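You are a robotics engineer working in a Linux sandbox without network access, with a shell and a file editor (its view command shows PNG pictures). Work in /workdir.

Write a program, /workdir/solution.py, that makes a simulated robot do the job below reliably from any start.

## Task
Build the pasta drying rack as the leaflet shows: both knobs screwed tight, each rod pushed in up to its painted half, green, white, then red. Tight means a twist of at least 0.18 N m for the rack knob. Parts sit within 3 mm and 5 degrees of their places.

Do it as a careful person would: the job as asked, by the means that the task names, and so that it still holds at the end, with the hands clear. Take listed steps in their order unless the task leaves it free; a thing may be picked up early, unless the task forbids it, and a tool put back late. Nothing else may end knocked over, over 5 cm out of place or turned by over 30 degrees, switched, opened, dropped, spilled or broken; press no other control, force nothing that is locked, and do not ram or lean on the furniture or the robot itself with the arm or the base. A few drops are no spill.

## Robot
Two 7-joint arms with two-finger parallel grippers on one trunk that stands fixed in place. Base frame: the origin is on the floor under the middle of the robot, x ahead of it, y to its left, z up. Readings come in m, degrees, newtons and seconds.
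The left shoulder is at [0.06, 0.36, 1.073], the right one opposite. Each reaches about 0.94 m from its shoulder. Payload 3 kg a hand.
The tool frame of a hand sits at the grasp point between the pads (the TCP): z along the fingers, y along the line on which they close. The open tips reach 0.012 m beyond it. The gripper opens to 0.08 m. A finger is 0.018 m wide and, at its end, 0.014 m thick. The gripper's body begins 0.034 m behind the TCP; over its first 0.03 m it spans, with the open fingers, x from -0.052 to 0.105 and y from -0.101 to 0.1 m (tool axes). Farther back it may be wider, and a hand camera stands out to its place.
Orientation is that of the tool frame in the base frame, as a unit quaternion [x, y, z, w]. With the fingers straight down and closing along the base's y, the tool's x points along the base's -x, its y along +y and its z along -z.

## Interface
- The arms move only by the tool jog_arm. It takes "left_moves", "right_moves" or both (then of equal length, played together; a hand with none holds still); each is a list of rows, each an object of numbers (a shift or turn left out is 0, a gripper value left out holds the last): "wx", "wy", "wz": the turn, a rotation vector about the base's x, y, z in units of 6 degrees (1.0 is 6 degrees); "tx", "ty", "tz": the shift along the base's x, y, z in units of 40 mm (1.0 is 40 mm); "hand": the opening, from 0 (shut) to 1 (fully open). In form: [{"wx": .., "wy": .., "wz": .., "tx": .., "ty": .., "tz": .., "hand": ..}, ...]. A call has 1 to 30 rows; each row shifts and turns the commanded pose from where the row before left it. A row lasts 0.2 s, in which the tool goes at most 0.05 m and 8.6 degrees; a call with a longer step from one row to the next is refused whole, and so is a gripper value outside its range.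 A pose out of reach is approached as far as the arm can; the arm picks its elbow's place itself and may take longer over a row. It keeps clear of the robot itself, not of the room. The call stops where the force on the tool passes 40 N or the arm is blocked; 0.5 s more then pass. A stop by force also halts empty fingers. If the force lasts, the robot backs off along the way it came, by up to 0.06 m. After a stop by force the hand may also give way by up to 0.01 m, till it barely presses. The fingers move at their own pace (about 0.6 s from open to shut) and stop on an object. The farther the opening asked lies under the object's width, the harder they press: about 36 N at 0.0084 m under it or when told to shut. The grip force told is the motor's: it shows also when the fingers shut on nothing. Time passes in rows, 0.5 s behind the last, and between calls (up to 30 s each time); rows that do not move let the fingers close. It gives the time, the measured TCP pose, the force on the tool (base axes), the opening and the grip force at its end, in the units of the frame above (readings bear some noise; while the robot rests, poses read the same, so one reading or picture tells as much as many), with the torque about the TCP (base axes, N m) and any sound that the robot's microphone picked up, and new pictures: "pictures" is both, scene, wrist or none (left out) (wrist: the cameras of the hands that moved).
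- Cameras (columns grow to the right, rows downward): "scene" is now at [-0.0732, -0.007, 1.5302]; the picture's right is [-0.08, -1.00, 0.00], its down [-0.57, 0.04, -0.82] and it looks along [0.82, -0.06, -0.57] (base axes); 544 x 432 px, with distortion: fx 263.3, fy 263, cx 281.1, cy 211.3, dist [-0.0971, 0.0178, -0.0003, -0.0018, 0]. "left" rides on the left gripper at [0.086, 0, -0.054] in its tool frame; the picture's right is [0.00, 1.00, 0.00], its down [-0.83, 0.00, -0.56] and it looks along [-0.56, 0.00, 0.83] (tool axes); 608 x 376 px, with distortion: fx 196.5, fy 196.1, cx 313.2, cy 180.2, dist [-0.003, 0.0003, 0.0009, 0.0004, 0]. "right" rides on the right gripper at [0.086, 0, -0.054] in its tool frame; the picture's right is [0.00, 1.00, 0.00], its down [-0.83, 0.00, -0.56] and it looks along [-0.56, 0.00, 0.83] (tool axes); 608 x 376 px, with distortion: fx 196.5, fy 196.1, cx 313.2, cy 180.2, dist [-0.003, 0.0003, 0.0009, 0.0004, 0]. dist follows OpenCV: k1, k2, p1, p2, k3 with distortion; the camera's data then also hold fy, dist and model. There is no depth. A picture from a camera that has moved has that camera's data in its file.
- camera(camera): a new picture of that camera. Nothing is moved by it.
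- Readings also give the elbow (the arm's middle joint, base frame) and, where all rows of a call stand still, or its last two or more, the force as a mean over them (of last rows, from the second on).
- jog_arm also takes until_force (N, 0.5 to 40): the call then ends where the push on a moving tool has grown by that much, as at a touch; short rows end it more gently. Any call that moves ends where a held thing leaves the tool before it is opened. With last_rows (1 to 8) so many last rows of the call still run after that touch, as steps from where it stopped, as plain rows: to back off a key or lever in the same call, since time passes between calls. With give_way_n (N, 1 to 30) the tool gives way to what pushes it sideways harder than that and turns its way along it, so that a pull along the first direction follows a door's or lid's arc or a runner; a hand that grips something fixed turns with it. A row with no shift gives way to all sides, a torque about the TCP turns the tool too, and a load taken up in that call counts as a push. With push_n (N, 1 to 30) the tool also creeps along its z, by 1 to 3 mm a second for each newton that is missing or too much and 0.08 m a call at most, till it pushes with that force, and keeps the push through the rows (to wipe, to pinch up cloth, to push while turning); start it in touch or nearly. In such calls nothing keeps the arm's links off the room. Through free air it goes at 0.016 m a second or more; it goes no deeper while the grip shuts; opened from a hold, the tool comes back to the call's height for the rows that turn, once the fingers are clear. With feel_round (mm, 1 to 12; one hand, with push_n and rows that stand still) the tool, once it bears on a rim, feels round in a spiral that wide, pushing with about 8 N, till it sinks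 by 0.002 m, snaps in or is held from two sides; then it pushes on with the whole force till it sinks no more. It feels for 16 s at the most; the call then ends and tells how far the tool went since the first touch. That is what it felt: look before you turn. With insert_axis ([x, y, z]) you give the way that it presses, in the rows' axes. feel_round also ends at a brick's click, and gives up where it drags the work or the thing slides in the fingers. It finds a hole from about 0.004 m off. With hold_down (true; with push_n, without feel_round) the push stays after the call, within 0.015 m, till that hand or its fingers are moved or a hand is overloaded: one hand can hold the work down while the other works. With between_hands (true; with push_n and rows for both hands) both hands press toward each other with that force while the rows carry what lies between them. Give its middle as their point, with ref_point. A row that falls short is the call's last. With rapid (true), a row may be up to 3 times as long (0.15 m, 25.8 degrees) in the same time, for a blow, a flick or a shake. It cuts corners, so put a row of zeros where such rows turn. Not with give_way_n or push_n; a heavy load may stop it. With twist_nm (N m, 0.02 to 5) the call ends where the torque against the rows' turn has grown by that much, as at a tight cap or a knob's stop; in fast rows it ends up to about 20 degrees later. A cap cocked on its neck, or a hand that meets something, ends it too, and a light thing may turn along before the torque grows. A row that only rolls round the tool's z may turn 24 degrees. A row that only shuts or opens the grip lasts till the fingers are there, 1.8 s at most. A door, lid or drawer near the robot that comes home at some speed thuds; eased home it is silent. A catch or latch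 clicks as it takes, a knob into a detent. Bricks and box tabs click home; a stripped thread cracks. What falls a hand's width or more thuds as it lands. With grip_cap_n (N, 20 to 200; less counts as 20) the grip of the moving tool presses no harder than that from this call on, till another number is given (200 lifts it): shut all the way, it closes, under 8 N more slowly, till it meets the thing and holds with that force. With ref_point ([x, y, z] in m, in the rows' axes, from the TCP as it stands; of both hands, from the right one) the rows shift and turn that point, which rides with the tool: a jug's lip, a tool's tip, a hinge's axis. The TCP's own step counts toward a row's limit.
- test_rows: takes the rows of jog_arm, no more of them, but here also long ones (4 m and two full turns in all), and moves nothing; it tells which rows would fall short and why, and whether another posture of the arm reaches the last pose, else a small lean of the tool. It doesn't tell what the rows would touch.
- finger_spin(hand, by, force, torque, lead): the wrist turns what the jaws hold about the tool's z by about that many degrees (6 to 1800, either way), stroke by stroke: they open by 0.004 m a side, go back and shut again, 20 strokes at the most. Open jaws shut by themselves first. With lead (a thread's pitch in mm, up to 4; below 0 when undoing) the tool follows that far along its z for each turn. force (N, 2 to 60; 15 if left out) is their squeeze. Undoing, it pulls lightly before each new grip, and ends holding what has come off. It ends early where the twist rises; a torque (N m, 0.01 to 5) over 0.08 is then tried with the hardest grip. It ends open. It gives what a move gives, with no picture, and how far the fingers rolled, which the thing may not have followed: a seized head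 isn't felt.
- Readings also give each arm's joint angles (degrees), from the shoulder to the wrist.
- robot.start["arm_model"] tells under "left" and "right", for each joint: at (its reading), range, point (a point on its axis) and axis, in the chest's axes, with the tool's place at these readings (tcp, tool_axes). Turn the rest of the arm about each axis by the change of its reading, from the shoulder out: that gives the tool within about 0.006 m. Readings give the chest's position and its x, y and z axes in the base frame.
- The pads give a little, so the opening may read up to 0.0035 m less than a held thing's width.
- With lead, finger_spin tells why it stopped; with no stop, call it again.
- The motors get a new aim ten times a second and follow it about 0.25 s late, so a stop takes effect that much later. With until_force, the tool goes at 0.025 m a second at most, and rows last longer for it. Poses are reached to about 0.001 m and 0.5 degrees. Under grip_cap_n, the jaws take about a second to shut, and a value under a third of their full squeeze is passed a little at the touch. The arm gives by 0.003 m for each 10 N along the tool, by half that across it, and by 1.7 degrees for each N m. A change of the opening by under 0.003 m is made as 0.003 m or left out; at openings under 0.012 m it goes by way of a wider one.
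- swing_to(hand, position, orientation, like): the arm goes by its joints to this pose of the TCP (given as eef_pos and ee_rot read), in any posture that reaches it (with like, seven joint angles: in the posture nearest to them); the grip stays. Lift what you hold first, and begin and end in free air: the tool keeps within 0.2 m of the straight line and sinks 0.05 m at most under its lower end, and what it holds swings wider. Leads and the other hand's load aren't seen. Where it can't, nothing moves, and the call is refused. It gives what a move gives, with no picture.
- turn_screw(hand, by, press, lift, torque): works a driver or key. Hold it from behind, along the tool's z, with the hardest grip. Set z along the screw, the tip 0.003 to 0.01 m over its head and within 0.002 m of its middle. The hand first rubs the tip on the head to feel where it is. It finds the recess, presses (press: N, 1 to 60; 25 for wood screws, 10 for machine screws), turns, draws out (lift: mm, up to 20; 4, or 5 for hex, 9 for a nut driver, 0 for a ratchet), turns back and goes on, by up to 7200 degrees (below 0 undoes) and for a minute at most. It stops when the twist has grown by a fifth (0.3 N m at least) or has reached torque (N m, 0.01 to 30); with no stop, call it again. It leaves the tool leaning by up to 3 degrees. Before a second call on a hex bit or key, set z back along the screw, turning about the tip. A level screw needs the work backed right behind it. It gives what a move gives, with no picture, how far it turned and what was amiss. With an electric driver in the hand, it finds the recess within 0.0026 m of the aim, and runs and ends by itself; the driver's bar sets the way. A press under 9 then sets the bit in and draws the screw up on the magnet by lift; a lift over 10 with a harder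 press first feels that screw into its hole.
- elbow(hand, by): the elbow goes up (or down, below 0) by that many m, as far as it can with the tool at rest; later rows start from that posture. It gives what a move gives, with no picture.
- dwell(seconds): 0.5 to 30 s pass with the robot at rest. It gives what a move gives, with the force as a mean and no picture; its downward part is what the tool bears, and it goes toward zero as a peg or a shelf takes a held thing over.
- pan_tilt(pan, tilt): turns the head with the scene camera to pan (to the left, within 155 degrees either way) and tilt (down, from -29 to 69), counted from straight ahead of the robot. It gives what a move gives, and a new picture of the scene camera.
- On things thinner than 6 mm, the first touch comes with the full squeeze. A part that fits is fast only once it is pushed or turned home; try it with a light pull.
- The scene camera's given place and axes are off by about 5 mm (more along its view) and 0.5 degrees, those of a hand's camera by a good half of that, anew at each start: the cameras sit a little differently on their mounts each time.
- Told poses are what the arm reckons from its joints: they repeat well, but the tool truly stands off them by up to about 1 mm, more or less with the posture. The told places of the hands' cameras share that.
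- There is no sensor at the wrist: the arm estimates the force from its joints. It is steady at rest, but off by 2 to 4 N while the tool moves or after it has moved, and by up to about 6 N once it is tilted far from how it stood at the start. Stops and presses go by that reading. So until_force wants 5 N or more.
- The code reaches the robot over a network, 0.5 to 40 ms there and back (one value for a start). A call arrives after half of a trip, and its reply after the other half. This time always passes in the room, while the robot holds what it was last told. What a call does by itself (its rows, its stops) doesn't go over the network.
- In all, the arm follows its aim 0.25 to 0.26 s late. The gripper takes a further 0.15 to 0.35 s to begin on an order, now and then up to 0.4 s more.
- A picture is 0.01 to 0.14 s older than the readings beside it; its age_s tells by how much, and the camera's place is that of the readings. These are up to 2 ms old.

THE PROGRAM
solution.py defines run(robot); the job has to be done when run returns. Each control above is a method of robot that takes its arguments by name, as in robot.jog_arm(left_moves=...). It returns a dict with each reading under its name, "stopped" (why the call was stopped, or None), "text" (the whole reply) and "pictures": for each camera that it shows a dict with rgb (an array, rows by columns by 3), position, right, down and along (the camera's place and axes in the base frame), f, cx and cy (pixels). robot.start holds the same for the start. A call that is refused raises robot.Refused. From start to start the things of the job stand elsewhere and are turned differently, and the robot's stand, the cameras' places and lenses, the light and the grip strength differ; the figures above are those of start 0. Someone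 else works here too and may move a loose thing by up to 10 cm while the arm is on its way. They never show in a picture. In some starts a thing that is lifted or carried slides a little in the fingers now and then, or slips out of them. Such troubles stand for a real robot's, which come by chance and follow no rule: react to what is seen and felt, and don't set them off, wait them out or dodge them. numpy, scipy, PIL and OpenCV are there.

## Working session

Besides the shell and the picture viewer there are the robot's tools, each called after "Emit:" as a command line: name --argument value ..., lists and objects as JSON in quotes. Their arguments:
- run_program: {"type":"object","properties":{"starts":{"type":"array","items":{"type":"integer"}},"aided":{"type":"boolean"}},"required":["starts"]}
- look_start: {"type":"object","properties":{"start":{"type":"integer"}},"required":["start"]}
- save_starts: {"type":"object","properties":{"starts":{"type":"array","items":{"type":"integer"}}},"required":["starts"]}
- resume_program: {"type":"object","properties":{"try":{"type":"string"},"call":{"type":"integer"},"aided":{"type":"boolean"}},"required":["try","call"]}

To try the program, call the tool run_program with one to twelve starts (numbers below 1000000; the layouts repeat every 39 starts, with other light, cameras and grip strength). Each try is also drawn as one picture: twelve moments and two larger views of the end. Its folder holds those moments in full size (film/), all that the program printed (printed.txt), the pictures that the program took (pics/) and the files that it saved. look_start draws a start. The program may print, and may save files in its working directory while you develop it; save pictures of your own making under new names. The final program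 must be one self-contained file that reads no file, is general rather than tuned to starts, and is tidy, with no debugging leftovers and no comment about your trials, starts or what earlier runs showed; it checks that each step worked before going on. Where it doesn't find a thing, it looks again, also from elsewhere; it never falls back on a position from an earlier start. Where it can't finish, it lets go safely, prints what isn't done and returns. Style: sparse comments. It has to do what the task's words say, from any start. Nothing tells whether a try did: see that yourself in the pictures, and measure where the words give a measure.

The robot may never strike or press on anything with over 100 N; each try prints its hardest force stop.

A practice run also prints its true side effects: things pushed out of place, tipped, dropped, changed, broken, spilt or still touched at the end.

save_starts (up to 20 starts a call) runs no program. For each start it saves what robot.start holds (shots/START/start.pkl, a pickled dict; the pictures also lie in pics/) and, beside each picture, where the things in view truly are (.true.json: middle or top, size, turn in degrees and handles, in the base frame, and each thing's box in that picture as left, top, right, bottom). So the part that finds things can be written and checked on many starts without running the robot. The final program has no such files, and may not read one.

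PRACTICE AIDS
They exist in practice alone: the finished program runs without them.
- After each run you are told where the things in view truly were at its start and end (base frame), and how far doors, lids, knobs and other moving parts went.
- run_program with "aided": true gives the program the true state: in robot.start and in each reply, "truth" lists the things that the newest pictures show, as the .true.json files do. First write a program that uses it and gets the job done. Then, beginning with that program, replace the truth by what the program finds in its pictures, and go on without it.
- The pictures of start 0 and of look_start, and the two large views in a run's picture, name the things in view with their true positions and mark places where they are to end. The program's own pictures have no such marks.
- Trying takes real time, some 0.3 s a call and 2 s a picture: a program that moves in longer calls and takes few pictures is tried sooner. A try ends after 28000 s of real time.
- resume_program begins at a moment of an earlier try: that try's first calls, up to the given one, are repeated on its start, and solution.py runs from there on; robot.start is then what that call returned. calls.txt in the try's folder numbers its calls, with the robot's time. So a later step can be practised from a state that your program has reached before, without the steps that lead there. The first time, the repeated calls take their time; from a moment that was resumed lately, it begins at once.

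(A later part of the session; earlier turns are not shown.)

```bash
cd /workdir; cat dev.py snaps.py d3.py d6.py d8.py lg.sh mk.sh; ls runs runs/015*
```

```text
import glob,pickle,json,sys,time
src=''.join(open(f).read() for f in sorted(glob.glob('/workdir/src/[a-z]_*.py')))
exec(compile(src,'solution','exec'))
np.set_printoptions(precision=2, suppress=True, linewidth=200)
from snaps import load,sheet
def true_things(truth):
    out={}
    for t in truth:
        n=t['name']; c=np.array(t['centre']); R=turn(Z,t['yaw']+90); s=None
        if n=='pasta rack base': s,dz=BASE,None
        elif n=='post board': s,dz=POST_BOARD,None
        elif n=='rail board': s,dz=RAIL_BOARD,None
        elif n=='rod board': s,dz=ROD_BOARD,None
        elif n=='rack post': s,dz=POST,-0.1145
        elif n=='rack rail': s,dz=RAIL,0
        elif n=='rack knob': s,dz=KNOB,-0.0135
        elif 'drying rod' in n: s,dz=ROD[dict(green=GREEN,white=WHITE,red=RED)[n.split()[0]]],0; R=R@turn(Y,90-t['tilt'])
        if s is None: continue
        if dz is None: c[2]=TABLE
        else: c[2]+=dz
        th=Thing(s,move(c)@R); th.name=n; th.true=th.pose.copy(); out.setdefault(n.replace('pasta ','').replace('rack ','').replace(' drying rod',''),[]).append(th)
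    return out
def flat(T): return [t for v in T.values() for t in v]
def shot(i,cam):
    d=pickle.load(open(f'/workdir/shots/{i}/start.pkl','rb')); p=dict(d['pictures'][cam]); p['cam']=cam; p['state']=d
    p['truth']=json.load(open(f'/workdir/shots/{i}/pics/000_{cam}.true.json'))['things']; return p
GREY=np.array([140,143,150],np.float32)
def draw(view,things,scene,z=2,box=None):
    im=cv2.resize(np.clip(view.image,0,255).astype(np.uint8),None,fx=z,fy=z,interpolation=cv2.INTER_CUBIC)
    for t in things:
        e=Edges(view,t,scene,3)
        if not len(e.points): continue
        best=e.score[:,3:10].max(1)
        for p,b,c in zip(e.pixels,best,e.clear):
            cv2.circle(im,tuple(np.rint(((p+.5)*z-.5)*16).astype(int)),14,((0,255,0) if b>0.2 else (255,0,0)) if c else ((0,200,255) if b>0.2 else (255,0,255)),-1,cv2.LINE_AA,4)
    return im if box is None else im[box[1]*z:box[3]*z,box[0]*z:box[2]*z]
def tool(st,h):
    P=move(st[h+'_eef_pos']); P[:3,:3]=Rotation.from_quat(st[h+'_ee_rot']).as_matrix(); return P
def delta(a,b):
    d=inverse(a)@b; return np.r_[d[:3,3]*1000,Rotation.from_matrix(d[:3,:3]).as_rotvec(degrees=True)]
NOM=np.eye(4); NOM[:3]=[[0,-0.8267,-0.5626,0.086],[1,0,0,0],[0,-0.5626,0.8267,-0.054]]
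def mkview(p,mount=None):
    h=p['cam']; st=p['state']; hands=[Thing(gripper(st[k+'_opening']),tool(st,k)) for k in (h,'left' if h=='right' else 'right')]
    v=View(p,tool(st,h)@(NOM if mount is None else mount),hands,GREY); v.tool=tool(st,h); v.h=h; v.truth=p['truth']; return v
def mount_of(v): return inverse(v.tool)@v.pose
import pickle,glob,cv2,numpy as np,sys
def load(run,tags=None,cam=None):
    out=[]
    for f in sorted(glob.glob(f'/workdir/runs/{run}/snap_*.pkl'),key=lambda f:int(f.split('_')[-1][:-4])):
        p=pickle.load(open(f,'rb'))
        if (tags is None or p['tag'] in tags) and (cam is None or p['cam']==cam):
            p['rgb']=cv2.imdecode(p.pop('png'),1); out.append(p)
    return out
def sheet(ims,out='/workdir/v/m.png',cols=3,labels=None,scale=1):
    H=max(i.shape[0] for i in ims);W=max(i.shape[1] for i in ims);R=(len(ims)+cols-1)//cols
    S=np.zeros((R*H,cols*W,3),np.uint8)
    for k,i in enumerate(ims):
        i=np.ascontiguousarray(i).copy()
        if labels: cv2.putText(i,str(labels[k]),(4,14),0,0.5,(255,255,0),1)
        S[k//cols*H:k//cols*H+i.shape[0],k%cols*W:k%cols*W+i.shape[1]]=i
    if scale!=1: S=cv2.resize(S,None,fx=scale,fy=scale,interpolation=cv2.INTER_AREA if scale<1 else cv2.INTER_CUBIC)
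    cv2.imwrite(out,S[...,::-1])
if __name__=='__main__':
    P=load(sys.argv[1],sys.argv[2].split(','))[:int(sys.argv[3]) if len(sys.argv)>3 else 9]
    sheet([p['rgb'] for p in P],labels=[f"{p['n']} {p['cam']} {p['tag']}" for p in P])
from dev import *
run=sys.argv[1]; ns=[int(a) for a in sys.argv[2].split(',')]; box=tuple(int(a) for a in sys.argv[3].split(',')) if len(sys.argv)>3 else None
z=int(sys.argv[4]) if len(sys.argv)>4 else (2 if box else 1)
SOL=dict(base=BASE, post=POST, rail=RAIL, knob=KNOB, green=ROD[GREEN], white=ROD[WHITE], red=ROD[RED], rod=ROD[OTHER], pboard=POST_BOARD, rboard=RAIL_BOARD, dboard=ROD_BOARD)
ims=[]
for n in ns:
    p=pickle.load(open(f'runs/{run}/snap_{n:03d}.pkl','rb')); p['rgb']=cv2.imdecode(p.pop('png'),1)
    v=mkview(p,p['mount']); S=[Thing(SOL[k],P) for k,P in p['scene']]
    ims.append(draw(v,S,S,z=z,box=box))
sheet(ims,cols=min(len(ims),3 if box else 2),labels=ns)
from dev import *
SOL=dict(base=BASE, post=POST, rail=RAIL, knob=KNOB, green=ROD[GREEN], white=ROD[WHITE], red=ROD[RED], rod=ROD[OTHER], pboard=POST_BOARD, rboard=RAIL_BOARD, dboard=ROD_BOARD)
def snap(run,n):
    p=pickle.load(open(f'runs/{run}/snap_{n:03d}.pkl','rb')); p['rgb']=cv2.imdecode(p.pop('png'),1); return p
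def scene_of(p):
    S=[]
    for k,P in p['scene']: t=Thing(SOL[k],P); t.k=k; S.append(t)
    return S
if __name__=='__main__':
    run='015_start44'; a,b=snap(run,423),snap(run,425); c=snap(run,428); S=scene_of(b)
    V=[mkview(p,p['mount']) for p in (a,b)]; print([v.grey for v in V])
    rod=min([t for t in S if t.k=='white'],key=lambda t:norm(place(t.pose)-place(V[0].tool)))
    rod.pose=V[0].tool@inverse(tool(c['state'],'right'))@scene_of(c)[S.index(rod)].pose
    ims=[draw(V[0],S,S,4,(250,170,380,310)),draw(V[1],S,S,4,(170,130,400,270))]
    sheet(ims,cols=2)
from d6 import *
spots=np.mgrid[0.58:0.98:0.008,-0.4:0.62:0.008,TABLE:TABLE+1].reshape(3,-1).T
for run in sorted(glob.glob('runs/015_start*')):
    run=run[5:]; R={'left':[],'right':[]}
    for f in sorted(glob.glob(f'runs/{run}/snap_*.pkl'))[4::3]:
        p=snap(run,int(f[-7:-4])); v=mkview(p,p['mount']); S=scene_of(p)
        px,ins=v.project(spots); ins[ins]=first_hit(S+v.hands,place(v.pose),spots[ins]-place(v.pose))[0]<0
        if ins.sum()<100: continue
        g=np.median(v.read(px[None])[0][ins],0); l=lambda g:[np.log(g[0]/g[2]),np.log(g[0]/g[1]),np.log(g[1])]
        R[p['cam']].append(l(g)+list(np.array(l(v.grey))-l(g)))
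    for h,a in R.items():
        a=np.array(a); print(run[4:],h[0],len(a),'RB',a[:,0].min().round(2),a[:,0].max().round(2),'RG',a[:,1].min().round(2),a[:,1].max().round(2),'G',np.exp([a[:,2].min(),a[:,2].max()]).round(),'maxerr',np.abs(a[:,3:]).max(0))
#!/bin/bash
# lg.sh rundir from to
sed -n "$2,$3p" runs/$1/log.txt | sed -E -e 's/ q \[[^]]*\]//' -e 's/stopped in row ([0-9]+) \((left|right) hand\): /STOP\1 /' -e 's/the force on the tool changed by as much as was asked; the commanded pose.*/force/' -e 's/(left|right) hand out of reach.*/OOR/' | cut -c1-${4:-150}
#!/bin/bash
cd /workdir; cat src/[a-z]_*.py > solution.py
[ "$1" = final ] || cat devlog.py >> solution.py
python3 -m py_compile solution.py && wc -l solution.py
runs:
003_start1
004_start0
005_start0
006_start0
007_start0
008_start0
009_start0
009_start19
009_start4
010_start0
010_start1
010_start13
010_start16
010_start2
010_start4
010_start7
010_start9
011_start0
011_start13
011_start16
011_start7
012_start0
013_start0
013_start13
013_start2
013_start28
013_start3
013_start7
014_start28
015_start0
015_start13
015_start28
015_start44
015_start48
015_start50
015_start55
015_start58
015_start62
015_start7
015_start70
015_start73

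runs/015_start0:
calls.txt
film
film.png
log.txt
pics
printed.txt
snap_004.pkl
snap_006.pkl
snap_009.pkl
snap_012.pkl
snap_015.pkl
snap_018.pkl
snap_022.pkl
snap_026.pkl
snap_031.pkl
snap_037.pkl
snap_039.pkl
snap_047.pkl
snap_051.pkl
snap_056.pkl
snap_062.pkl
snap_064.pkl
snap_072.pkl
snap_076.pkl
snap_081.pkl
snap_086.pkl
snap_088.pkl
snap_096.pkl
snap_100.pkl
snap_108.pkl
snap_116.pkl
snap_175.pkl
snap_179.pkl
snap_183.pkl
snap_191.pkl
snap_198.pkl
snap_254.pkl
snap_258.pkl
snap_261.pkl
snap_266.pkl
snap_272.pkl
snap_274.pkl
snap_277.pkl
snap_279.pkl
snap_281.pkl
snap_288.pkl
snap_291.pkl
snap_294.pkl
snap_299.pkl
snap_305.pkl
snap_307.pkl
snap_310.pkl
snap_312.pkl
snap_314.pkl
snap_321.pkl
snap_324.pkl
snap_327.pkl
snap_332.pkl
snap_338.pkl
snap_340.pkl
snap_343.pkl
snap_345.pkl
snap_347.pkl
snap_354.pkl
snap_357.pkl
snap_360.pkl
snap_365.pkl
snap_371.pkl
snap_373.pkl
snap_376.pkl
snap_378.pkl
snap_380.pkl
snap_387.pkl
snap_390.pkl
snap_393.pkl
snap_398.pkl
snap_404.pkl
snap_406.pkl
snap_409.pkl
snap_411.pkl
snap_413.pkl
snap_420.pkl
snap_423.pkl
snap_426.pkl
snap_431.pkl
snap_437.pkl
snap_439.pkl
snap_442.pkl
snap_444.pkl
snap_446.pkl
snap_453.pkl
snap_456.pkl
snap_459.pkl
snap_464.pkl
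snap_470.pkl
snap_472.pkl
snap_475.pkl
snap_477.pkl
snap_479.pkl
snap_486.pkl
solution.py

runs/015_start13:
calls.txt
film
film.png
log.txt
pics
printed.txt
snap_004.pkl
snap_006.pkl
snap_009.pkl
snap_012.pkl
snap_015.pkl
snap_018.pkl
snap_022.pkl
snap_026.pkl
snap_031.pkl
snap_037.pkl
snap_039.pkl
snap_047.pkl
snap_051.pkl
snap_056.pkl
snap_062.pkl
snap_064.pkl
snap_072.pkl
snap_076.pkl
snap_081.pkl
snap_086.pkl
snap_088.pkl
snap_096.pkl
snap_100.pkl
snap_108.pkl
snap_115.pkl
snap_183.pkl
snap_186.pkl
snap_190.pkl
snap_198.pkl
snap_205.pkl
snap_249.pkl
snap_252.pkl
snap_255.pkl
snap_260.pkl
snap_266.pkl
snap_268.pkl
snap_271.pkl
snap_273.pkl
snap_275.pkl
snap_282.pkl
snap_285.pkl
snap_288.pkl
snap_293.pkl
snap_299.pkl
snap_301.pkl
snap_304.pkl
snap_306.pkl
snap_308.pkl
snap_315.pkl
snap_319.pkl
snap_322.pkl
snap_327.pkl
snap_333.pkl
snap_335.pkl
snap_338.pkl
snap_340.pkl
snap_342.pkl
snap_349.pkl
snap_352.pkl
snap_355.pkl
snap_360.pkl
snap_366.pkl
snap_368.pkl
snap_371.pkl
snap_373.pkl
snap_376.pkl
snap_378.pkl
snap_380.pkl
snap_387.pkl
snap_390.pkl
snap_393.pkl
snap_398.pkl
snap_404.pkl
snap_406.pkl
snap_409.pkl
snap_411.pkl
snap_413.pkl
snap_420.pkl
snap_423.pkl
snap_426.pkl
snap_431.pkl
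snap_437.pkl
snap_439.pkl
snap_442.pkl
snap_444.pkl
snap_447.pkl
snap_449.pkl
snap_451.pkl
snap_458.pkl
snap_461.pkl
snap_464.pkl
snap_469.pkl
snap_475.pkl
snap_477.pkl
snap_480.pkl
snap_482.pkl
snap_485.pkl
snap_487.pkl
snap_489.pkl
snap_496.pkl
solution.py

runs/015_start28:
calls.txt
film
film.png
log.txt
pics
printed.txt
snap_004.pkl
snap_006.pkl
snap_009.pkl
snap_012.pkl
snap_015.pkl
snap_018.pkl
snap_023.pkl
snap_031.pkl
snap_035.pkl
snap_039.pkl
snap_044.pkl
snap_050.pkl
snap_052.pkl
snap_060.pkl
snap_064.pkl
snap_069.pkl
snap_075.pkl
snap_077.pkl
snap_085.pkl
snap_089.pkl
snap_094.pkl
snap_099.pkl
snap_101.pkl
snap_109.pkl
snap_113.pkl
snap_121.pkl
snap_128.pkl
snap_220.pkl
snap_223.pkl
snap_227.pkl
snap_235.pkl
snap_242.pkl
snap_298.pkl
snap_301.pkl
snap_304.pkl
snap_309.pkl
snap_315.pkl
snap_317.pkl
snap_320.pkl
snap_322.pkl
snap_324.pkl
snap_331.pkl
snap_335.pkl
snap_338.pkl
snap_348.pkl
snap_351.pkl
snap_356.pkl
snap_362.pkl
snap_364.pkl
snap_367.pkl
snap_369.pkl
snap_372.pkl
snap_376.pkl
snap_378.pkl
snap_381.pkl
snap_383.pkl
snap_385.pkl
snap_392.pkl
snap_396.pkl
snap_399.pkl
snap_404.pkl
snap_410.pkl
snap_412.pkl
snap_415.pkl
snap_417.pkl
snap_419.pkl
snap_426.pkl
snap_430.pkl
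snap_433.pkl
snap_438.pkl
snap_444.pkl
snap_446.pkl
snap_449.pkl
snap_451.pkl
snap_453.pkl
snap_460.pkl
snap_463.pkl
snap_466.pkl
snap_471.pkl
snap_477.pkl
snap_479.pkl
snap_482.pkl
snap_484.pkl
snap_486.pkl
snap_493.pkl
snap_496.pkl
snap_499.pkl
snap_504.pkl
snap_510.pkl
snap_512.pkl
snap_515.pkl
snap_517.pkl
snap_519.pkl
snap_526.pkl
snap_529.pkl
snap_532.pkl
snap_537.pkl
snap_543.pkl
snap_545.pkl
snap_548.pkl
snap_550.pkl
snap_552.pkl
snap_559.pkl
solution.py

runs/015_start44:
calls.txt
film
film.png
log.txt
pics
printed.txt
snap_004.pkl
snap_006.pkl
snap_009.pkl
snap_012.pkl
snap_015.pkl
snap_018.pkl
snap_022.pkl
snap_026.pkl
snap_031.pkl
snap_037.pkl
snap_039.pkl
snap_042.pkl
snap_044.pkl
snap_052.pkl
snap_056.pkl
snap_061.pkl
snap_067.pkl
snap_069.pkl
snap_077.pkl
snap_081.pkl
snap_086.pkl
snap_091.pkl
snap_093.pkl
snap_101.pkl
snap_105.pkl
snap_113.pkl
snap_116.pkl
snap_124.pkl
snap_183.pkl
snap_187.pkl
snap_191.pkl
snap_199.pkl
snap_206.pkl
snap_268.pkl
snap_272.pkl
snap_275.pkl
snap_280.pkl
snap_286.pkl
snap_288.pkl
snap_291.pkl
snap_293.pkl
snap_295.pkl
snap_302.pkl
snap_305.pkl
snap_308.pkl
snap_313.pkl
snap_319.pkl
snap_321.pkl
snap_324.pkl
snap_326.pkl
snap_328.pkl
snap_335.pkl
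snap_338.pkl
snap_341.pkl
snap_346.pkl
snap_352.pkl
snap_354.pkl
snap_357.pkl
snap_359.pkl
snap_361.pkl
snap_368.pkl
snap_371.pkl
snap_374.pkl
snap_379.pkl
snap_385.pkl
snap_387.pkl
snap_390.pkl
snap_392.pkl
snap_394.pkl
snap_401.pkl
snap_404.pkl
snap_407.pkl
snap_412.pkl
snap_418.pkl
snap_420.pkl
snap_423.pkl
snap_425.pkl
snap_428.pkl
snap_432.pkl
snap_434.pkl
snap_437.pkl
snap_439.pkl
snap_442.pkl
snap_444.pkl
snap_446.pkl
snap_453.pkl
snap_456.pkl
snap_459.pkl
snap_464.pkl
snap_470.pkl
snap_472.pkl
snap_475.pkl
snap_477.pkl
snap_480.pkl
snap_482.pkl
snap_484.pkl
snap_491.pkl
snap_494.pkl
snap_497.pkl
snap_502.pkl
snap_508.pkl
snap_510.pkl
snap_513.pkl
snap_515.pkl
snap_517.pkl
snap_524.pkl
solution.py

runs/015_start48:
calls.txt
film
film.png
log.txt
pics
printed.txt
snap_004.pkl
snap_006.pkl
snap_009.pkl
snap_012.pkl
snap_015.pkl
snap_018.pkl
snap_023.pkl
snap_031.pkl
snap_035.pkl
snap_039.pkl
snap_044.pkl
snap_050.pkl
snap_052.pkl
snap_060.pkl
snap_064.pkl
snap_069.pkl
snap_075.pkl
snap_077.pkl
snap_085.pkl
snap_089.pkl
snap_094.pkl
snap_099.pkl
snap_101.pkl
snap_109.pkl
snap_113.pkl
snap_121.pkl
snap_129.pkl
snap_206.pkl
snap_210.pkl
snap_214.pkl
snap_222.pkl
snap_229.pkl
snap_285.pkl
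snap_289.pkl
snap_292.pkl
snap_297.pkl
snap_303.pkl
snap_305.pkl
snap_308.pkl
snap_310.pkl
snap_313.pkl
snap_315.pkl
snap_317.pkl
snap_324.pkl
snap_327.pkl
snap_330.pkl
snap_335.pkl
snap_341.pkl
snap_343.pkl
snap_346.pkl
snap_348.pkl
snap_350.pkl
snap_357.pkl
snap_360.pkl
snap_363.pkl
snap_368.pkl
snap_374.pkl
snap_376.pkl
snap_379.pkl
snap_381.pkl
snap_384.pkl
snap_388.pkl
snap_390.pkl
snap_393.pkl
snap_395.pkl
snap_398.pkl
snap_400.pkl
snap_402.pkl
snap_409.pkl
snap_412.pkl
snap_415.pkl
snap_420.pkl
snap_426.pkl
snap_428.pkl
snap_431.pkl
snap_433.pkl
snap_435.pkl
snap_442.pkl
snap_445.pkl
snap_448.pkl
snap_453.pkl
snap_459.pkl
snap_461.pkl
snap_464.pkl
snap_466.pkl
snap_468.pkl
snap_475.pkl
snap_478.pkl
snap_481.pkl
snap_486.pkl
snap_492.pkl
snap_494.pkl
snap_497.pkl
snap_499.pkl
snap_502.pkl
snap_504.pkl
snap_506.pkl
snap_513.pkl
snap_516.pkl
snap_519.pkl
snap_524.pkl
snap_530.pkl
snap_532.pkl
snap_535.pkl
snap_537.pkl
snap_539.pkl
snap_546.pkl
solution.py

runs/015_start50:
calls.txt
film
film.png
log.txt
pics
printed.txt
snap_004.pkl
snap_006.pkl
snap_009.pkl
snap_012.pkl
snap_015.pkl
snap_018.pkl
snap_022.pkl
snap_026.pkl
snap_031.pkl
snap_037.pkl
snap_039.pkl
snap_047.pkl
snap_051.pkl
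snap_056.pkl
snap_062.pkl
snap_064.pkl
snap_072.pkl
snap_076.pkl
snap_081.pkl
snap_086.pkl
snap_088.pkl
snap_096.pkl
snap_100.pkl
snap_108.pkl
snap_116.pkl
snap_181.pkl
snap_185.pkl
snap_189.pkl
snap_197.pkl
snap_204.pkl
snap_263.pkl
snap_267.pkl
snap_270.pkl
snap_275.pkl
snap_281.pkl
snap_283.pkl
snap_286.pkl
snap_288.pkl
snap_290.pkl
snap_297.pkl
snap_300.pkl
snap_303.pkl
snap_308.pkl
snap_314.pkl
snap_316.pkl
snap_319.pkl
snap_321.pkl
snap_323.pkl
snap_330.pkl
snap_333.pkl
snap_336.pkl
snap_341.pkl
snap_347.pkl
snap_349.pkl
snap_352.pkl
snap_354.pkl
snap_356.pkl
snap_363.pkl
snap_366.pkl
snap_369.pkl
snap_374.pkl
snap_380.pkl
snap_382.pkl
snap_385.pkl
snap_387.pkl
snap_389.pkl
snap_396.pkl
snap_399.pkl
snap_402.pkl
snap_407.pkl
snap_413.pkl
snap_415.pkl
snap_418.pkl
snap_420.pkl
snap_422.pkl
snap_429.pkl
snap_432.pkl
snap_435.pkl
snap_440.pkl
snap_446.pkl
snap_448.pkl
snap_451.pkl
snap_453.pkl
snap_455.pkl
snap_462.pkl
snap_465.pkl
snap_468.pkl
snap_473.pkl
snap_479.pkl
snap_481.pkl
snap_484.pkl
snap_486.pkl
snap_488.pkl
snap_495.pkl
solution.py

runs/015_start55:
calls.txt
film
film.png
log.txt
pics
printed.txt
snap_004.pkl
snap_006.pkl
snap_009.pkl
snap_012.pkl
snap_015.pkl
snap_018.pkl
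snap_023.pkl
snap_031.pkl
snap_035.pkl
snap_039.pkl
snap_044.pkl
snap_050.pkl
snap_052.pkl
snap_060.pkl
snap_064.pkl
snap_069.pkl
snap_075.pkl
snap_077.pkl
snap_085.pkl
snap_089.pkl
snap_094.pkl
snap_099.pkl
snap_101.pkl
snap_109.pkl
snap_113.pkl
snap_121.pkl
snap_124.pkl
snap_131.pkl
snap_226.pkl
snap_229.pkl
snap_233.pkl
snap_241.pkl
snap_248.pkl
snap_325.pkl
snap_328.pkl
snap_331.pkl
snap_336.pkl
snap_342.pkl
snap_344.pkl
snap_347.pkl
snap_349.pkl
snap_351.pkl
snap_358.pkl
snap_361.pkl
snap_364.pkl
snap_374.pkl
snap_377.pkl
snap_388.pkl
snap_391.pkl
snap_396.pkl
snap_402.pkl
snap_404.pkl
snap_407.pkl
snap_409.pkl
snap_411.pkl
snap_418.pkl
snap_421.pkl
snap_424.pkl
snap_429.pkl
snap_435.pkl
snap_437.pkl
snap_440.pkl
snap_442.pkl
snap_444.pkl
snap_451.pkl
snap_454.pkl
snap_457.pkl
snap_462.pkl
snap_468.pkl
snap_470.pkl
snap_473.pkl
snap_475.pkl
snap_477.pkl
snap_484.pkl
snap_488.pkl
snap_491.pkl
snap_496.pkl
snap_502.pkl
snap_504.pkl
snap_507.pkl
snap_509.pkl
snap_511.pkl
snap_518.pkl
snap_521.pkl
snap_524.pkl
snap_529.pkl
snap_535.pkl
snap_537.pkl
snap_540.pkl
snap_542.pkl
snap_544.pkl
snap_551.pkl
snap_554.pkl
snap_557.pkl
snap_562.pkl
snap_568.pkl
snap_570.pkl
snap_573.pkl
snap_575.pkl
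snap_578.pkl
snap_580.pkl
snap_582.pkl
snap_589.pkl
solution.py

runs/015_start58:
calls.txt
film
film.png
log.txt
pics
printed.txt
snap_004.pkl
snap_006.pkl
snap_009.pkl
snap_012.pkl
snap_015.pkl
snap_018.pkl
snap_022.pkl
snap_026.pkl
snap_031.pkl
snap_037.pkl
snap_039.pkl
snap_047.pkl
snap_051.pkl
snap_056.pkl
snap_062.pkl
snap_064.pkl
snap_072.pkl
snap_076.pkl
snap_081.pkl
snap_086.pkl
snap_088.pkl
snap_096.pkl
snap_100.pkl
snap_108.pkl
snap_115.pkl
snap_174.pkl
snap_177.pkl
snap_181.pkl
snap_189.pkl
snap_196.pkl
snap_240.pkl
snap_243.pkl
snap_246.pkl
snap_251.pkl
snap_257.pkl
snap_259.pkl
snap_262.pkl
snap_264.pkl
snap_266.pkl
snap_273.pkl
snap_276.pkl
snap_279.pkl
snap_284.pkl
snap_290.pkl
snap_292.pkl
snap_295.pkl
snap_297.pkl
snap_299.pkl
snap_306.pkl
snap_309.pkl
snap_312.pkl
snap_317.pkl
snap_323.pkl
snap_325.pkl
snap_328.pkl
snap_330.pkl
snap_332.pkl
snap_339.pkl
snap_342.pkl
snap_345.pkl
snap_350.pkl
snap_356.pkl
snap_358.pkl
snap_361.pkl
snap_363.pkl
snap_365.pkl
snap_372.pkl
snap_376.pkl
snap_379.pkl
snap_384.pkl
snap_390.pkl
snap_392.pkl
snap_395.pkl
snap_397.pkl
snap_399.pkl
snap_406.pkl
snap_409.pkl
snap_412.pkl
snap_417.pkl
snap_423.pkl
snap_425.pkl
snap_428.pkl
snap_430.pkl
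snap_432.pkl
snap_439.pkl
snap_442.pkl
snap_445.pkl
snap_450.pkl
snap_456.pkl
snap_458.pkl
snap_461.pkl
snap_463.pkl
snap_465.pkl
snap_472.pkl
solution.py

runs/015_start62:
calls.txt
film
film.png
log.txt
pics
printed.txt
snap_004.pkl
snap_006.pkl
snap_009.pkl
snap_012.pkl
snap_015.pkl
snap_018.pkl
snap_023.pkl
snap_031.pkl
snap_035.pkl
snap_039.pkl
snap_044.pkl
snap_050.pkl
snap_052.pkl
snap_060.pkl
snap_064.pkl
snap_069.pkl
snap_075.pkl
snap_077.pkl
snap_085.pkl
snap_089.pkl
snap_094.pkl
snap_099.pkl
snap_101.pkl
snap_109.pkl
snap_113.pkl
snap_121.pkl
snap_128.pkl
snap_238.pkl
snap_241.pkl
snap_245.pkl
snap_253.pkl
snap_260.pkl
snap_269.pkl
snap_279.pkl
snap_283.pkl
snap_294.pkl
solution.py

runs/015_start7:
calls.txt
film
film.png
log.txt
pics
printed.txt
snap_004.pkl
snap_006.pkl
snap_009.pkl
snap_012.pkl
snap_015.pkl
snap_018.pkl
snap_023.pkl
snap_031.pkl
snap_035.pkl
snap_039.pkl
snap_044.pkl
snap_050.pkl
snap_052.pkl
snap_060.pkl
snap_064.pkl
snap_069.pkl
snap_075.pkl
snap_077.pkl
snap_085.pkl
snap_089.pkl
snap_094.pkl
snap_099.pkl
snap_101.pkl
snap_109.pkl
snap_113.pkl
snap_121.pkl
snap_124.pkl
snap_132.pkl
snap_194.pkl
snap_198.pkl
snap_202.pkl
snap_210.pkl
snap_217.pkl
snap_273.pkl
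snap_277.pkl
snap_280.pkl
snap_285.pkl
snap_291.pkl
snap_293.pkl
snap_296.pkl
snap_298.pkl
snap_300.pkl
snap_307.pkl
snap_310.pkl
snap_313.pkl
snap_318.pkl
snap_324.pkl
snap_326.pkl
snap_329.pkl
snap_331.pkl
snap_333.pkl
snap_340.pkl
snap_343.pkl
snap_346.pkl
snap_351.pkl
snap_357.pkl
snap_359.pkl
snap_362.pkl
snap_364.pkl
snap_366.pkl
snap_373.pkl
snap_376.pkl
snap_379.pkl
snap_384.pkl
snap_390.pkl
snap_392.pkl
snap_395.pkl
snap_397.pkl
snap_399.pkl
snap_406.pkl
snap_409.pkl
snap_412.pkl
snap_417.pkl
snap_423.pkl
snap_425.pkl
snap_428.pkl
snap_430.pkl
snap_432.pkl
snap_439.pkl
snap_442.pkl
snap_445.pkl
snap_450.pkl
snap_456.pkl
snap_458.pkl
snap_461.pkl
snap_463.pkl
snap_465.pkl
snap_472.pkl
snap_475.pkl
snap_478.pkl
snap_483.pkl
snap_489.pkl
snap_491.pkl
snap_494.pkl
snap_496.pkl
snap_498.pkl
snap_505.pkl
solution.py

runs/015_start70:
calls.txt
film
film.png
log.txt
pics
printed.txt
snap_004.pkl
snap_006.pkl
snap_009.pkl
snap_012.pkl
snap_015.pkl
snap_018.pkl
snap_022.pkl
snap_026.pkl
snap_031.pkl
snap_037.pkl
snap_039.pkl
snap_047.pkl
snap_051.pkl
snap_056.pkl
snap_062.pkl
snap_064.pkl
snap_072.pkl
snap_076.pkl
snap_081.pkl
snap_086.pkl
snap_088.pkl
snap_096.pkl
snap_100.pkl
snap_108.pkl
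snap_116.pkl
snap_184.pkl
snap_188.pkl
snap_192.pkl
snap_200.pkl
snap_207.pkl
snap_248.pkl
snap_251.pkl
snap_254.pkl
snap_259.pkl
snap_265.pkl
snap_267.pkl
snap_270.pkl
snap_272.pkl
snap_274.pkl
snap_281.pkl
snap_285.pkl
snap_288.pkl
snap_293.pkl
snap_299.pkl
snap_301.pkl
snap_304.pkl
snap_306.pkl
snap_308.pkl
snap_315.pkl
snap_318.pkl
snap_321.pkl
snap_326.pkl
snap_332.pkl
snap_334.pkl
snap_337.pkl
snap_339.pkl
snap_342.pkl
snap_344.pkl
snap_346.pkl
snap_353.pkl
snap_356.pkl
snap_359.pkl
snap_364.pkl
snap_370.pkl
snap_372.pkl
snap_375.pkl
snap_377.pkl
snap_379.pkl
snap_386.pkl
snap_389.pkl
snap_392.pkl
snap_397.pkl
snap_403.pkl
snap_405.pkl
snap_408.pkl
snap_410.pkl
snap_412.pkl
snap_419.pkl
snap_422.pkl
snap_425.pkl
snap_430.pkl
snap_436.pkl
snap_438.pkl
snap_441.pkl
snap_443.pkl
snap_446.pkl
snap_448.pkl
snap_450.pkl
snap_457.pkl
snap_460.pkl
snap_463.pkl
snap_468.pkl
snap_474.pkl
snap_476.pkl
snap_479.pkl
snap_481.pkl
snap_483.pkl
snap_490.pkl
solution.py

runs/015_start73:
calls.txt
film
film.png
log.txt
pics
printed.txt
snap_004.pkl
snap_006.pkl
snap_009.pkl
snap_012.pkl
snap_015.pkl
snap_018.pkl
snap_023.pkl
snap_031.pkl
snap_035.pkl
snap_039.pkl
snap_044.pkl
snap_050.pkl
snap_052.pkl
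snap_060.pkl
snap_064.pkl
snap_069.pkl
snap_075.pkl
snap_077.pkl
snap_085.pkl
snap_089.pkl
snap_094.pkl
snap_099.pkl
snap_101.pkl
snap_109.pkl
snap_113.pkl
snap_121.pkl
snap_128.pkl
snap_235.pkl
snap_238.pkl
snap_242.pkl
snap_250.pkl
snap_257.pkl
snap_316.pkl
snap_319.pkl
snap_322.pkl
snap_327.pkl
snap_333.pkl
snap_335.pkl
snap_338.pkl
snap_340.pkl
snap_343.pkl
snap_345.pkl
snap_347.pkl
snap_354.pkl
snap_358.pkl
snap_361.pkl
snap_370.pkl
snap_373.pkl
snap_382.pkl
snap_385.pkl
snap_394.pkl
snap_397.pkl
solution.py
```

View /workdir/runs/015_start0/film.png

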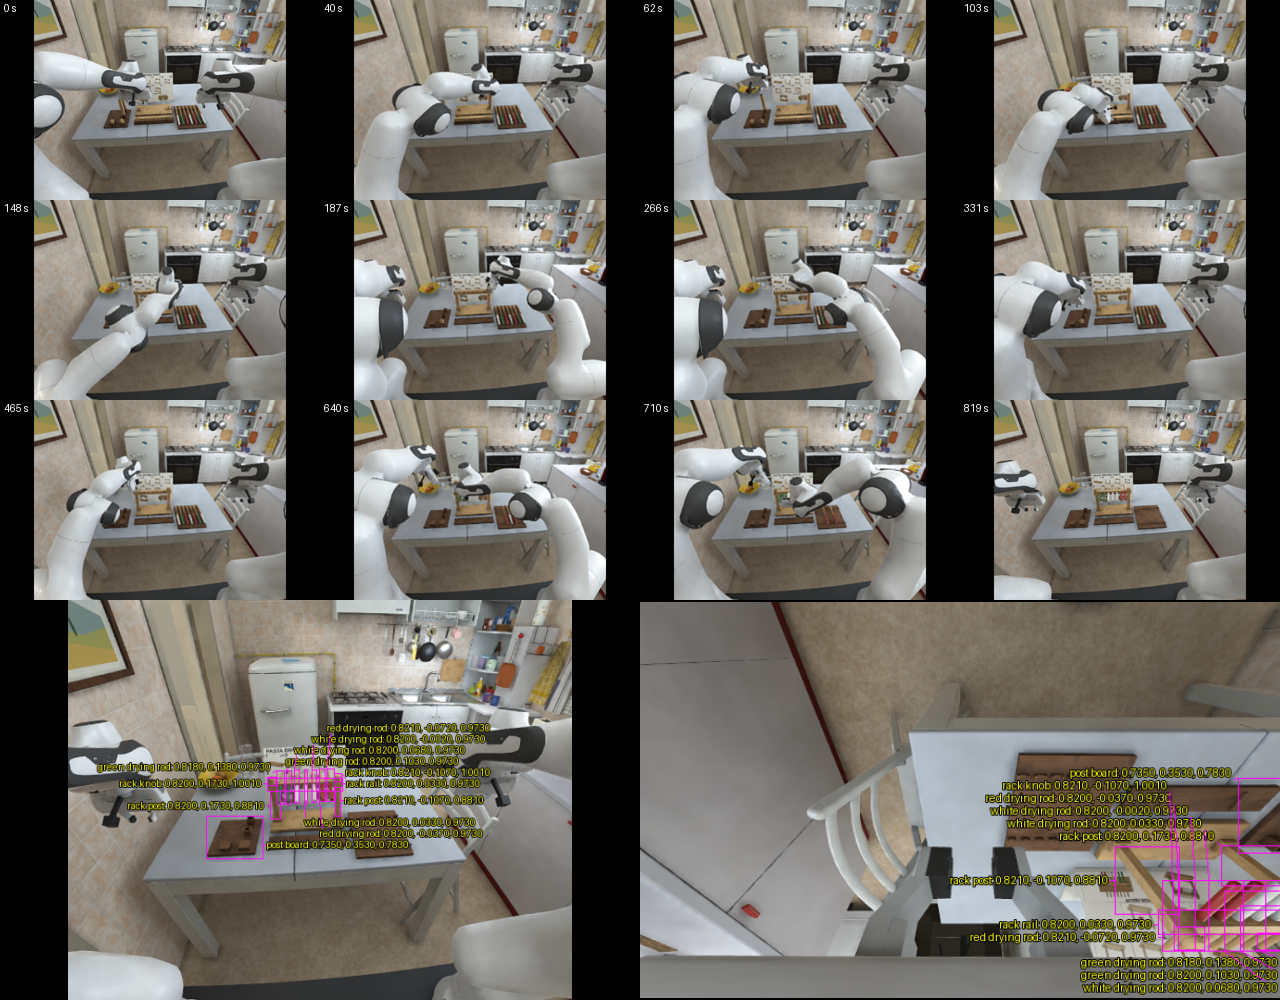

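```bash
cd /workdir && cat mock.py | head -120; cat runs/015_start0/printed.txt | head -20
```

```text
from dev import *
import collections
def box(lo,hi,d=0.012):
    g=np.stack(np.meshgrid(*[np.linspace(a,b,max(2,int((b-a)/d)+1)) for a,b in zip(lo,hi)],indexing='ij'),-1).reshape(-1,3)
    return g[((g==lo)|(g==hi)).any(1)]
BODY=np.vstack([box((-.052,-.101,-.11),(.036,.101,-.034)),box((.036,-.03,-.085),(.105,.03,-.034)),box((-.05,-.05,-.26),(.05,.05,-.11),.02)])
def fingers(o): return np.vstack([box((-.009,min(s*o/2,s*(o/2+.014)),-.007),(.009,max(s*o/2,s*(o/2+.014)),.012),.006) for s in(-1,1)]+[box((-.009,min(s*(o/2+.008),s*(o/2+.03)),-.034),(.009,max(s*(o/2+.008),s*(o/2+.03)),-.022),.008) for s in(-1,1)])
def dist(t,P):
    L=apply(inverse(t.pose),P); d=9
    for s in t.solids:
        if norm(L-s.centre).min()>s.radius+0.03: continue
        d=min(d,(L@s.planes[:,:3].T+s.planes[:,3]).max(1).min())
    return d
def label(t):
    for k,v in dict(base=BASE,post=POST,rail=RAIL,knob=KNOB,g=ROD[GREEN],w=ROD[WHITE],r=ROD[RED],pb=POST_BOARD,rb=RAIL_BOARD,db=ROD_BOARD).items():
        if t.solids is v: return k
class Mock:
    class Refused(Exception): pass
    def __init__(s,i):
        s.start=pickle.load(open(f'shots/{i}/start.pkl','rb')); s.st={k:v for k,v in s.start.items() if k!='pictures'}; s.t=0; s.pics=0; s.n=0
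        s.P={h:tool(s.st,h) for h in('left','right')}; s.W={}
        s.T={}
        for c in ('scene','left','right'):
            for k,v in true_things(json.load(open(f'shots/{i}/pics/000_{c}.true.json'))['things']).items():
                if len(v)>len(s.T.get(k,[])): s.T[k]=v
    def where(s):
        f=sys._getframe(2);o=[]
        while f:
            if isinstance(f.f_locals.get('self'),Job) and f.f_code.co_name not in('attempt','build'): o.append('%s:%d'%(f.f_code.co_name,f.f_lineno))
            f=f.f_back
        return '<'.join(o[:2]) if o else 'end'
    def warn(s,k,v): s.W[k]=min(s.W.get(k,9),v)
    def jog_arm(s,**kw):
        h='left' if 'left_moves' in kw else 'right'; arm=getattr(s.job,h); rows=kw[h+'_moves']; assert 1<=len(rows)<=30; stop=None; w=s.where(); s.n+=1; s.t+=.5
        if 'until_force' in kw:
            tot=sum(np.array([r['tx'],r['ty'],r['tz']]) for r in rows)*0.04; tot-=unit(tot)*0.005
            rows=[dict(zip(('tx','ty','tz'),tot/0.04/len(rows)))]*len(rows); stop='asked'
        for r in rows:
            d=np.array([r.get(k,0) for k in('tx','ty','tz')])*.04; a=np.array([r.get(k,0) for k in('wx','wy','wz')])*6; m=3 if kw.get('rapid') else 1
            assert norm(d)<=.05*m and norm(a)<=8.6*m,(w,r)
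            s.t+=1.2 if len(r)==1 else .2
            P=s.P[h]; s.P[h]=P=move(place(P)+d)@turn(a)@move(-place(P))@P
            if 'hand' in r:
                o=r['hand']*.08
                if o==0:
                    t=min([t for t in s.job.scene if t not in s.job.boards],key=lambda t:dist(t,place(P)[None])); o=dict(base=.039,post=.0073,rail=.026,knob=.031).get(label(t),.014)
                s.st[h+'_opening']=o
            sp=arm.spare(P)
            if sp<0.004: s.warn((w,'reach'),sp)
            if s.job.rods[0].solids is ROD[OTHER]: continue
            B=apply(P,BODY); F=apply(P,fingers(s.st[h+'_opening']))
            if B[:,2].min()<TABLE+.012: s.warn((w,'table'),B[:,2].min()-TABLE)
            o='left' if h=='right' else 'right'
            dd=norm(B[::7,None]-apply(s.P[o],BODY[::7])).min()
            if dd<0.05: s.warn((w,'other hand'),dd)
            H=None
            if arm.held: H=apply(P@arm.grip,np.vstack([np.linspace(q.edges[:,0],q.edges[:,1],8).reshape(-1,3) for q in arm.held.solids]))
            for t in s.job.scene:
                if t is arm.held: continue
                x=dist(t,B)
                if x<0.008: s.warn((w,'body',label(t)),x)
                x=dist(t,F)
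                if x<0.002 and dist(t,place(P)[None])>0.003: s.warn((w,'finger',label(t)),x)
                if H is not None:
                    x=dist(t,H)
                    if x<0.006: s.warn((w,'held '+label(arm.held),label(t)),x)
        s.st=dict(s.st); s.st[h+'_eef_pos']=place(s.P[h]); s.st[h+'_ee_rot']=Rotation.from_matrix(s.P[h][:3,:3]).as_quat(); s.st['stopped']=stop; s.st['text']=stop or ''
        return s.st
def look(self): self.job.robot.pics+=1; self.job.robot.t+=1; return None
def mfit(views,things,scene,freedoms,*a,**k):
    if len(things)==1 and things[0].solids is KNOB and freedoms[0].spreads[2]==0.004 and freedoms[0].spreads[3]==0:
        k=things[0]; k.n=getattr(k,'n',0)+1; k.pose=raised(k.pose,THREAD_LENGTH/2*(1 if k.n==1 else -1))
    return 1.0
def mfind(self,views,g,*a):
    T=self.robot.T; rail=T['rail'][0].pose
    if g[0].solids is BASE: p=move(rail[0,3]+.138,rail[1,3],TABLE)
    elif g[0].solids is RAIL_BOARD: p=move(rail[0,3],rail[1,3],TABLE)
    elif g[0].solids is POST_BOARD: p=raised(min(T['post'],key=lambda t:t.pose[0,3]).pose,0)@move(-HOLDERS[0][0],-HOLDERS[0][1],0); p[2,3]=TABLE
    else: p=sorted(T['white'],key=lambda t:t.pose[1,3])[1].pose.copy(); p=level(p); p[2,3]=TABLE
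    carry_along(g,p); return True
def mread(self,views):
    for r,c in zip(self.rods,(WHITE,GREEN,RED,WHITE,RED,GREEN,WHITE)): r.solids=ROD[c]
    self.rods.sort(key=lambda rod: (ROD_ORDER.index(rod.solids[0].colour), -rod.pose[1, 3]))
G=Job.survey.__globals__; G['fit']=mfit; Arm.look=look; Job.find=mfind; Job.read_rods=mread; Job.keep_mounts=staticmethod(lambda s:None); Freedom.shift=lambda s,x:None
if __name__=='__main__':
    ALL=collections.defaultdict(list)
    for i in map(int,sys.argv[1:]):
        m=Mock(i); j=Job(m); m.job=j; j.build(); print('%d: %ds %dc %dp;'%(i,m.t,m.n,m.pics),end=' ',flush=True)
        for k,v in m.W.items(): ALL[k].append((round(v*1000),i))
    print()
    for k,v in sorted(ALL.items()): print(*k,len(v),sorted(v)[:3])
The rack is built.
```

```bash
cd /workdir && grep -n "set_knob" runs/015_start55/log.txt | sed -n '84,100p' | sed -E -e 's/ q \[[^]]*\]//' | cut -c1-330
```

```text
216:201 t342 l set_knob [852.0 41.6 1006.6] e [1.4 -1.1 -0.5] [-0.1 0.3 0.0] F [2 1 -1] Tz 0.02 o47.6 
217:202 t344 l set_knob [851.7 41.8 1006.5] e [1.1 -0.9 -0.6] [0.1 -0.1 0.2] F [2 2 -1] Tz 0.05 o30.4 
218:203 t346 l set_knob [851.7 41.3 1006.6] e [1.1 -1.4 -0.5] [-0.1 -0.1 -0.0] F [-1 0 -1] Tz -0.22 o30.4 
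219:204 t349 l set_knob [851.8 41.8 1007.1] e [1.2 -0.9 -0.0] [-0.4 0.2 0.3] F [1 1 0] Tz 0.09 o48.4 
220:205 t350 l set_knob [851.8 41.5 1007.5] e [1.2 -1.2 0.4] [-0.0 0.2 0.3] F [1 1 -1] Tz 0.11 o30.7 
221:206 t353 l set_knob [851.7 41.0 1007.5] e [1.1 -1.7 0.4] [0.0 -0.0 -0.0] F [-1 0 -0] Tz -0.02 o30.7 
222:207 t356 l set_knob [851.4 41.3 1007.0] e [0.8 -1.4 -0.1] [0.1 0.1 0.4] F [1 1 -0] Tz 0.06 o47.6 
223:208 t357 l set_knob [851.8 41.4 1007.2] e [1.2 -1.3 0.1] [0.1 0.1 0.4] F [1 0 0] Tz 0.23 o30.4 
224:209 t360 l set_knob [852.2 41.8 1007.7] e [1.6 -0.9 0.6] [-0.0 -0.2 0.3] F [0 2 -0] Tz 0.12 o30.4 
225:210 t363 l set_knob [851.5 41.2 1007.2] e [0.9 -1.5 0.1] [-0.2 -0.3 0.2] F [2 2 0] Tz 0.03 o47.6 
226:211 t364 l set_knob [851.4 41.9 1007.9] e [0.8 -0.8 0.8] [0.0 0.2 0.2] F [2 4 1] Tz 0.23 o30.4 
227:212 t366 l set_knob [850.8 42.5 1007.5] e [0.2 -0.2 0.4] [0.5 -0.0 63.5] F [1 3 -0] Tz -0.17 o31.0 stopped in row 3 (left hand): the torque grew by the amount asked; the commanded pose is now the measured one
228:213 t368 l set_knob [850.5 42.4 1006.0] e [-0.1 -0.3 0.1] [-0.0 -0.3 0.6] F [2 2 0] Tz -0.02 o48.1 
229:214 t369 l set_knob [850.8 42.4 1005.5] e [0.2 -0.3 -0.4] [0.1 -0.2 0.5] F [1 4 1] Tz 0.04 o30.7 
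230:215 t370 l set_knob [850.5 42.8 1005.5] e [-0.1 0.1 -0.4] [-0.1 0.0 74.4] F [2 1 0] Tz -0.1 o30.7 stopped in row 3 (left hand): the torque grew by the amount asked; the commanded pose is now the measured one
231:216 t372 l set_knob [850.4 43.1 1005.0] e [-0.2 0.4 -0.9] [0.4 0.1 0.6] F [2 1 -1] Tz 0.03 o47.6 
232:217 t373 l set_knob [850.5 43.1 1005.1] e [-0.1 0.4 -0.8] [0.3 0.1 0.6] F [2 2 -1] Tz 0.06 o30.7 
```

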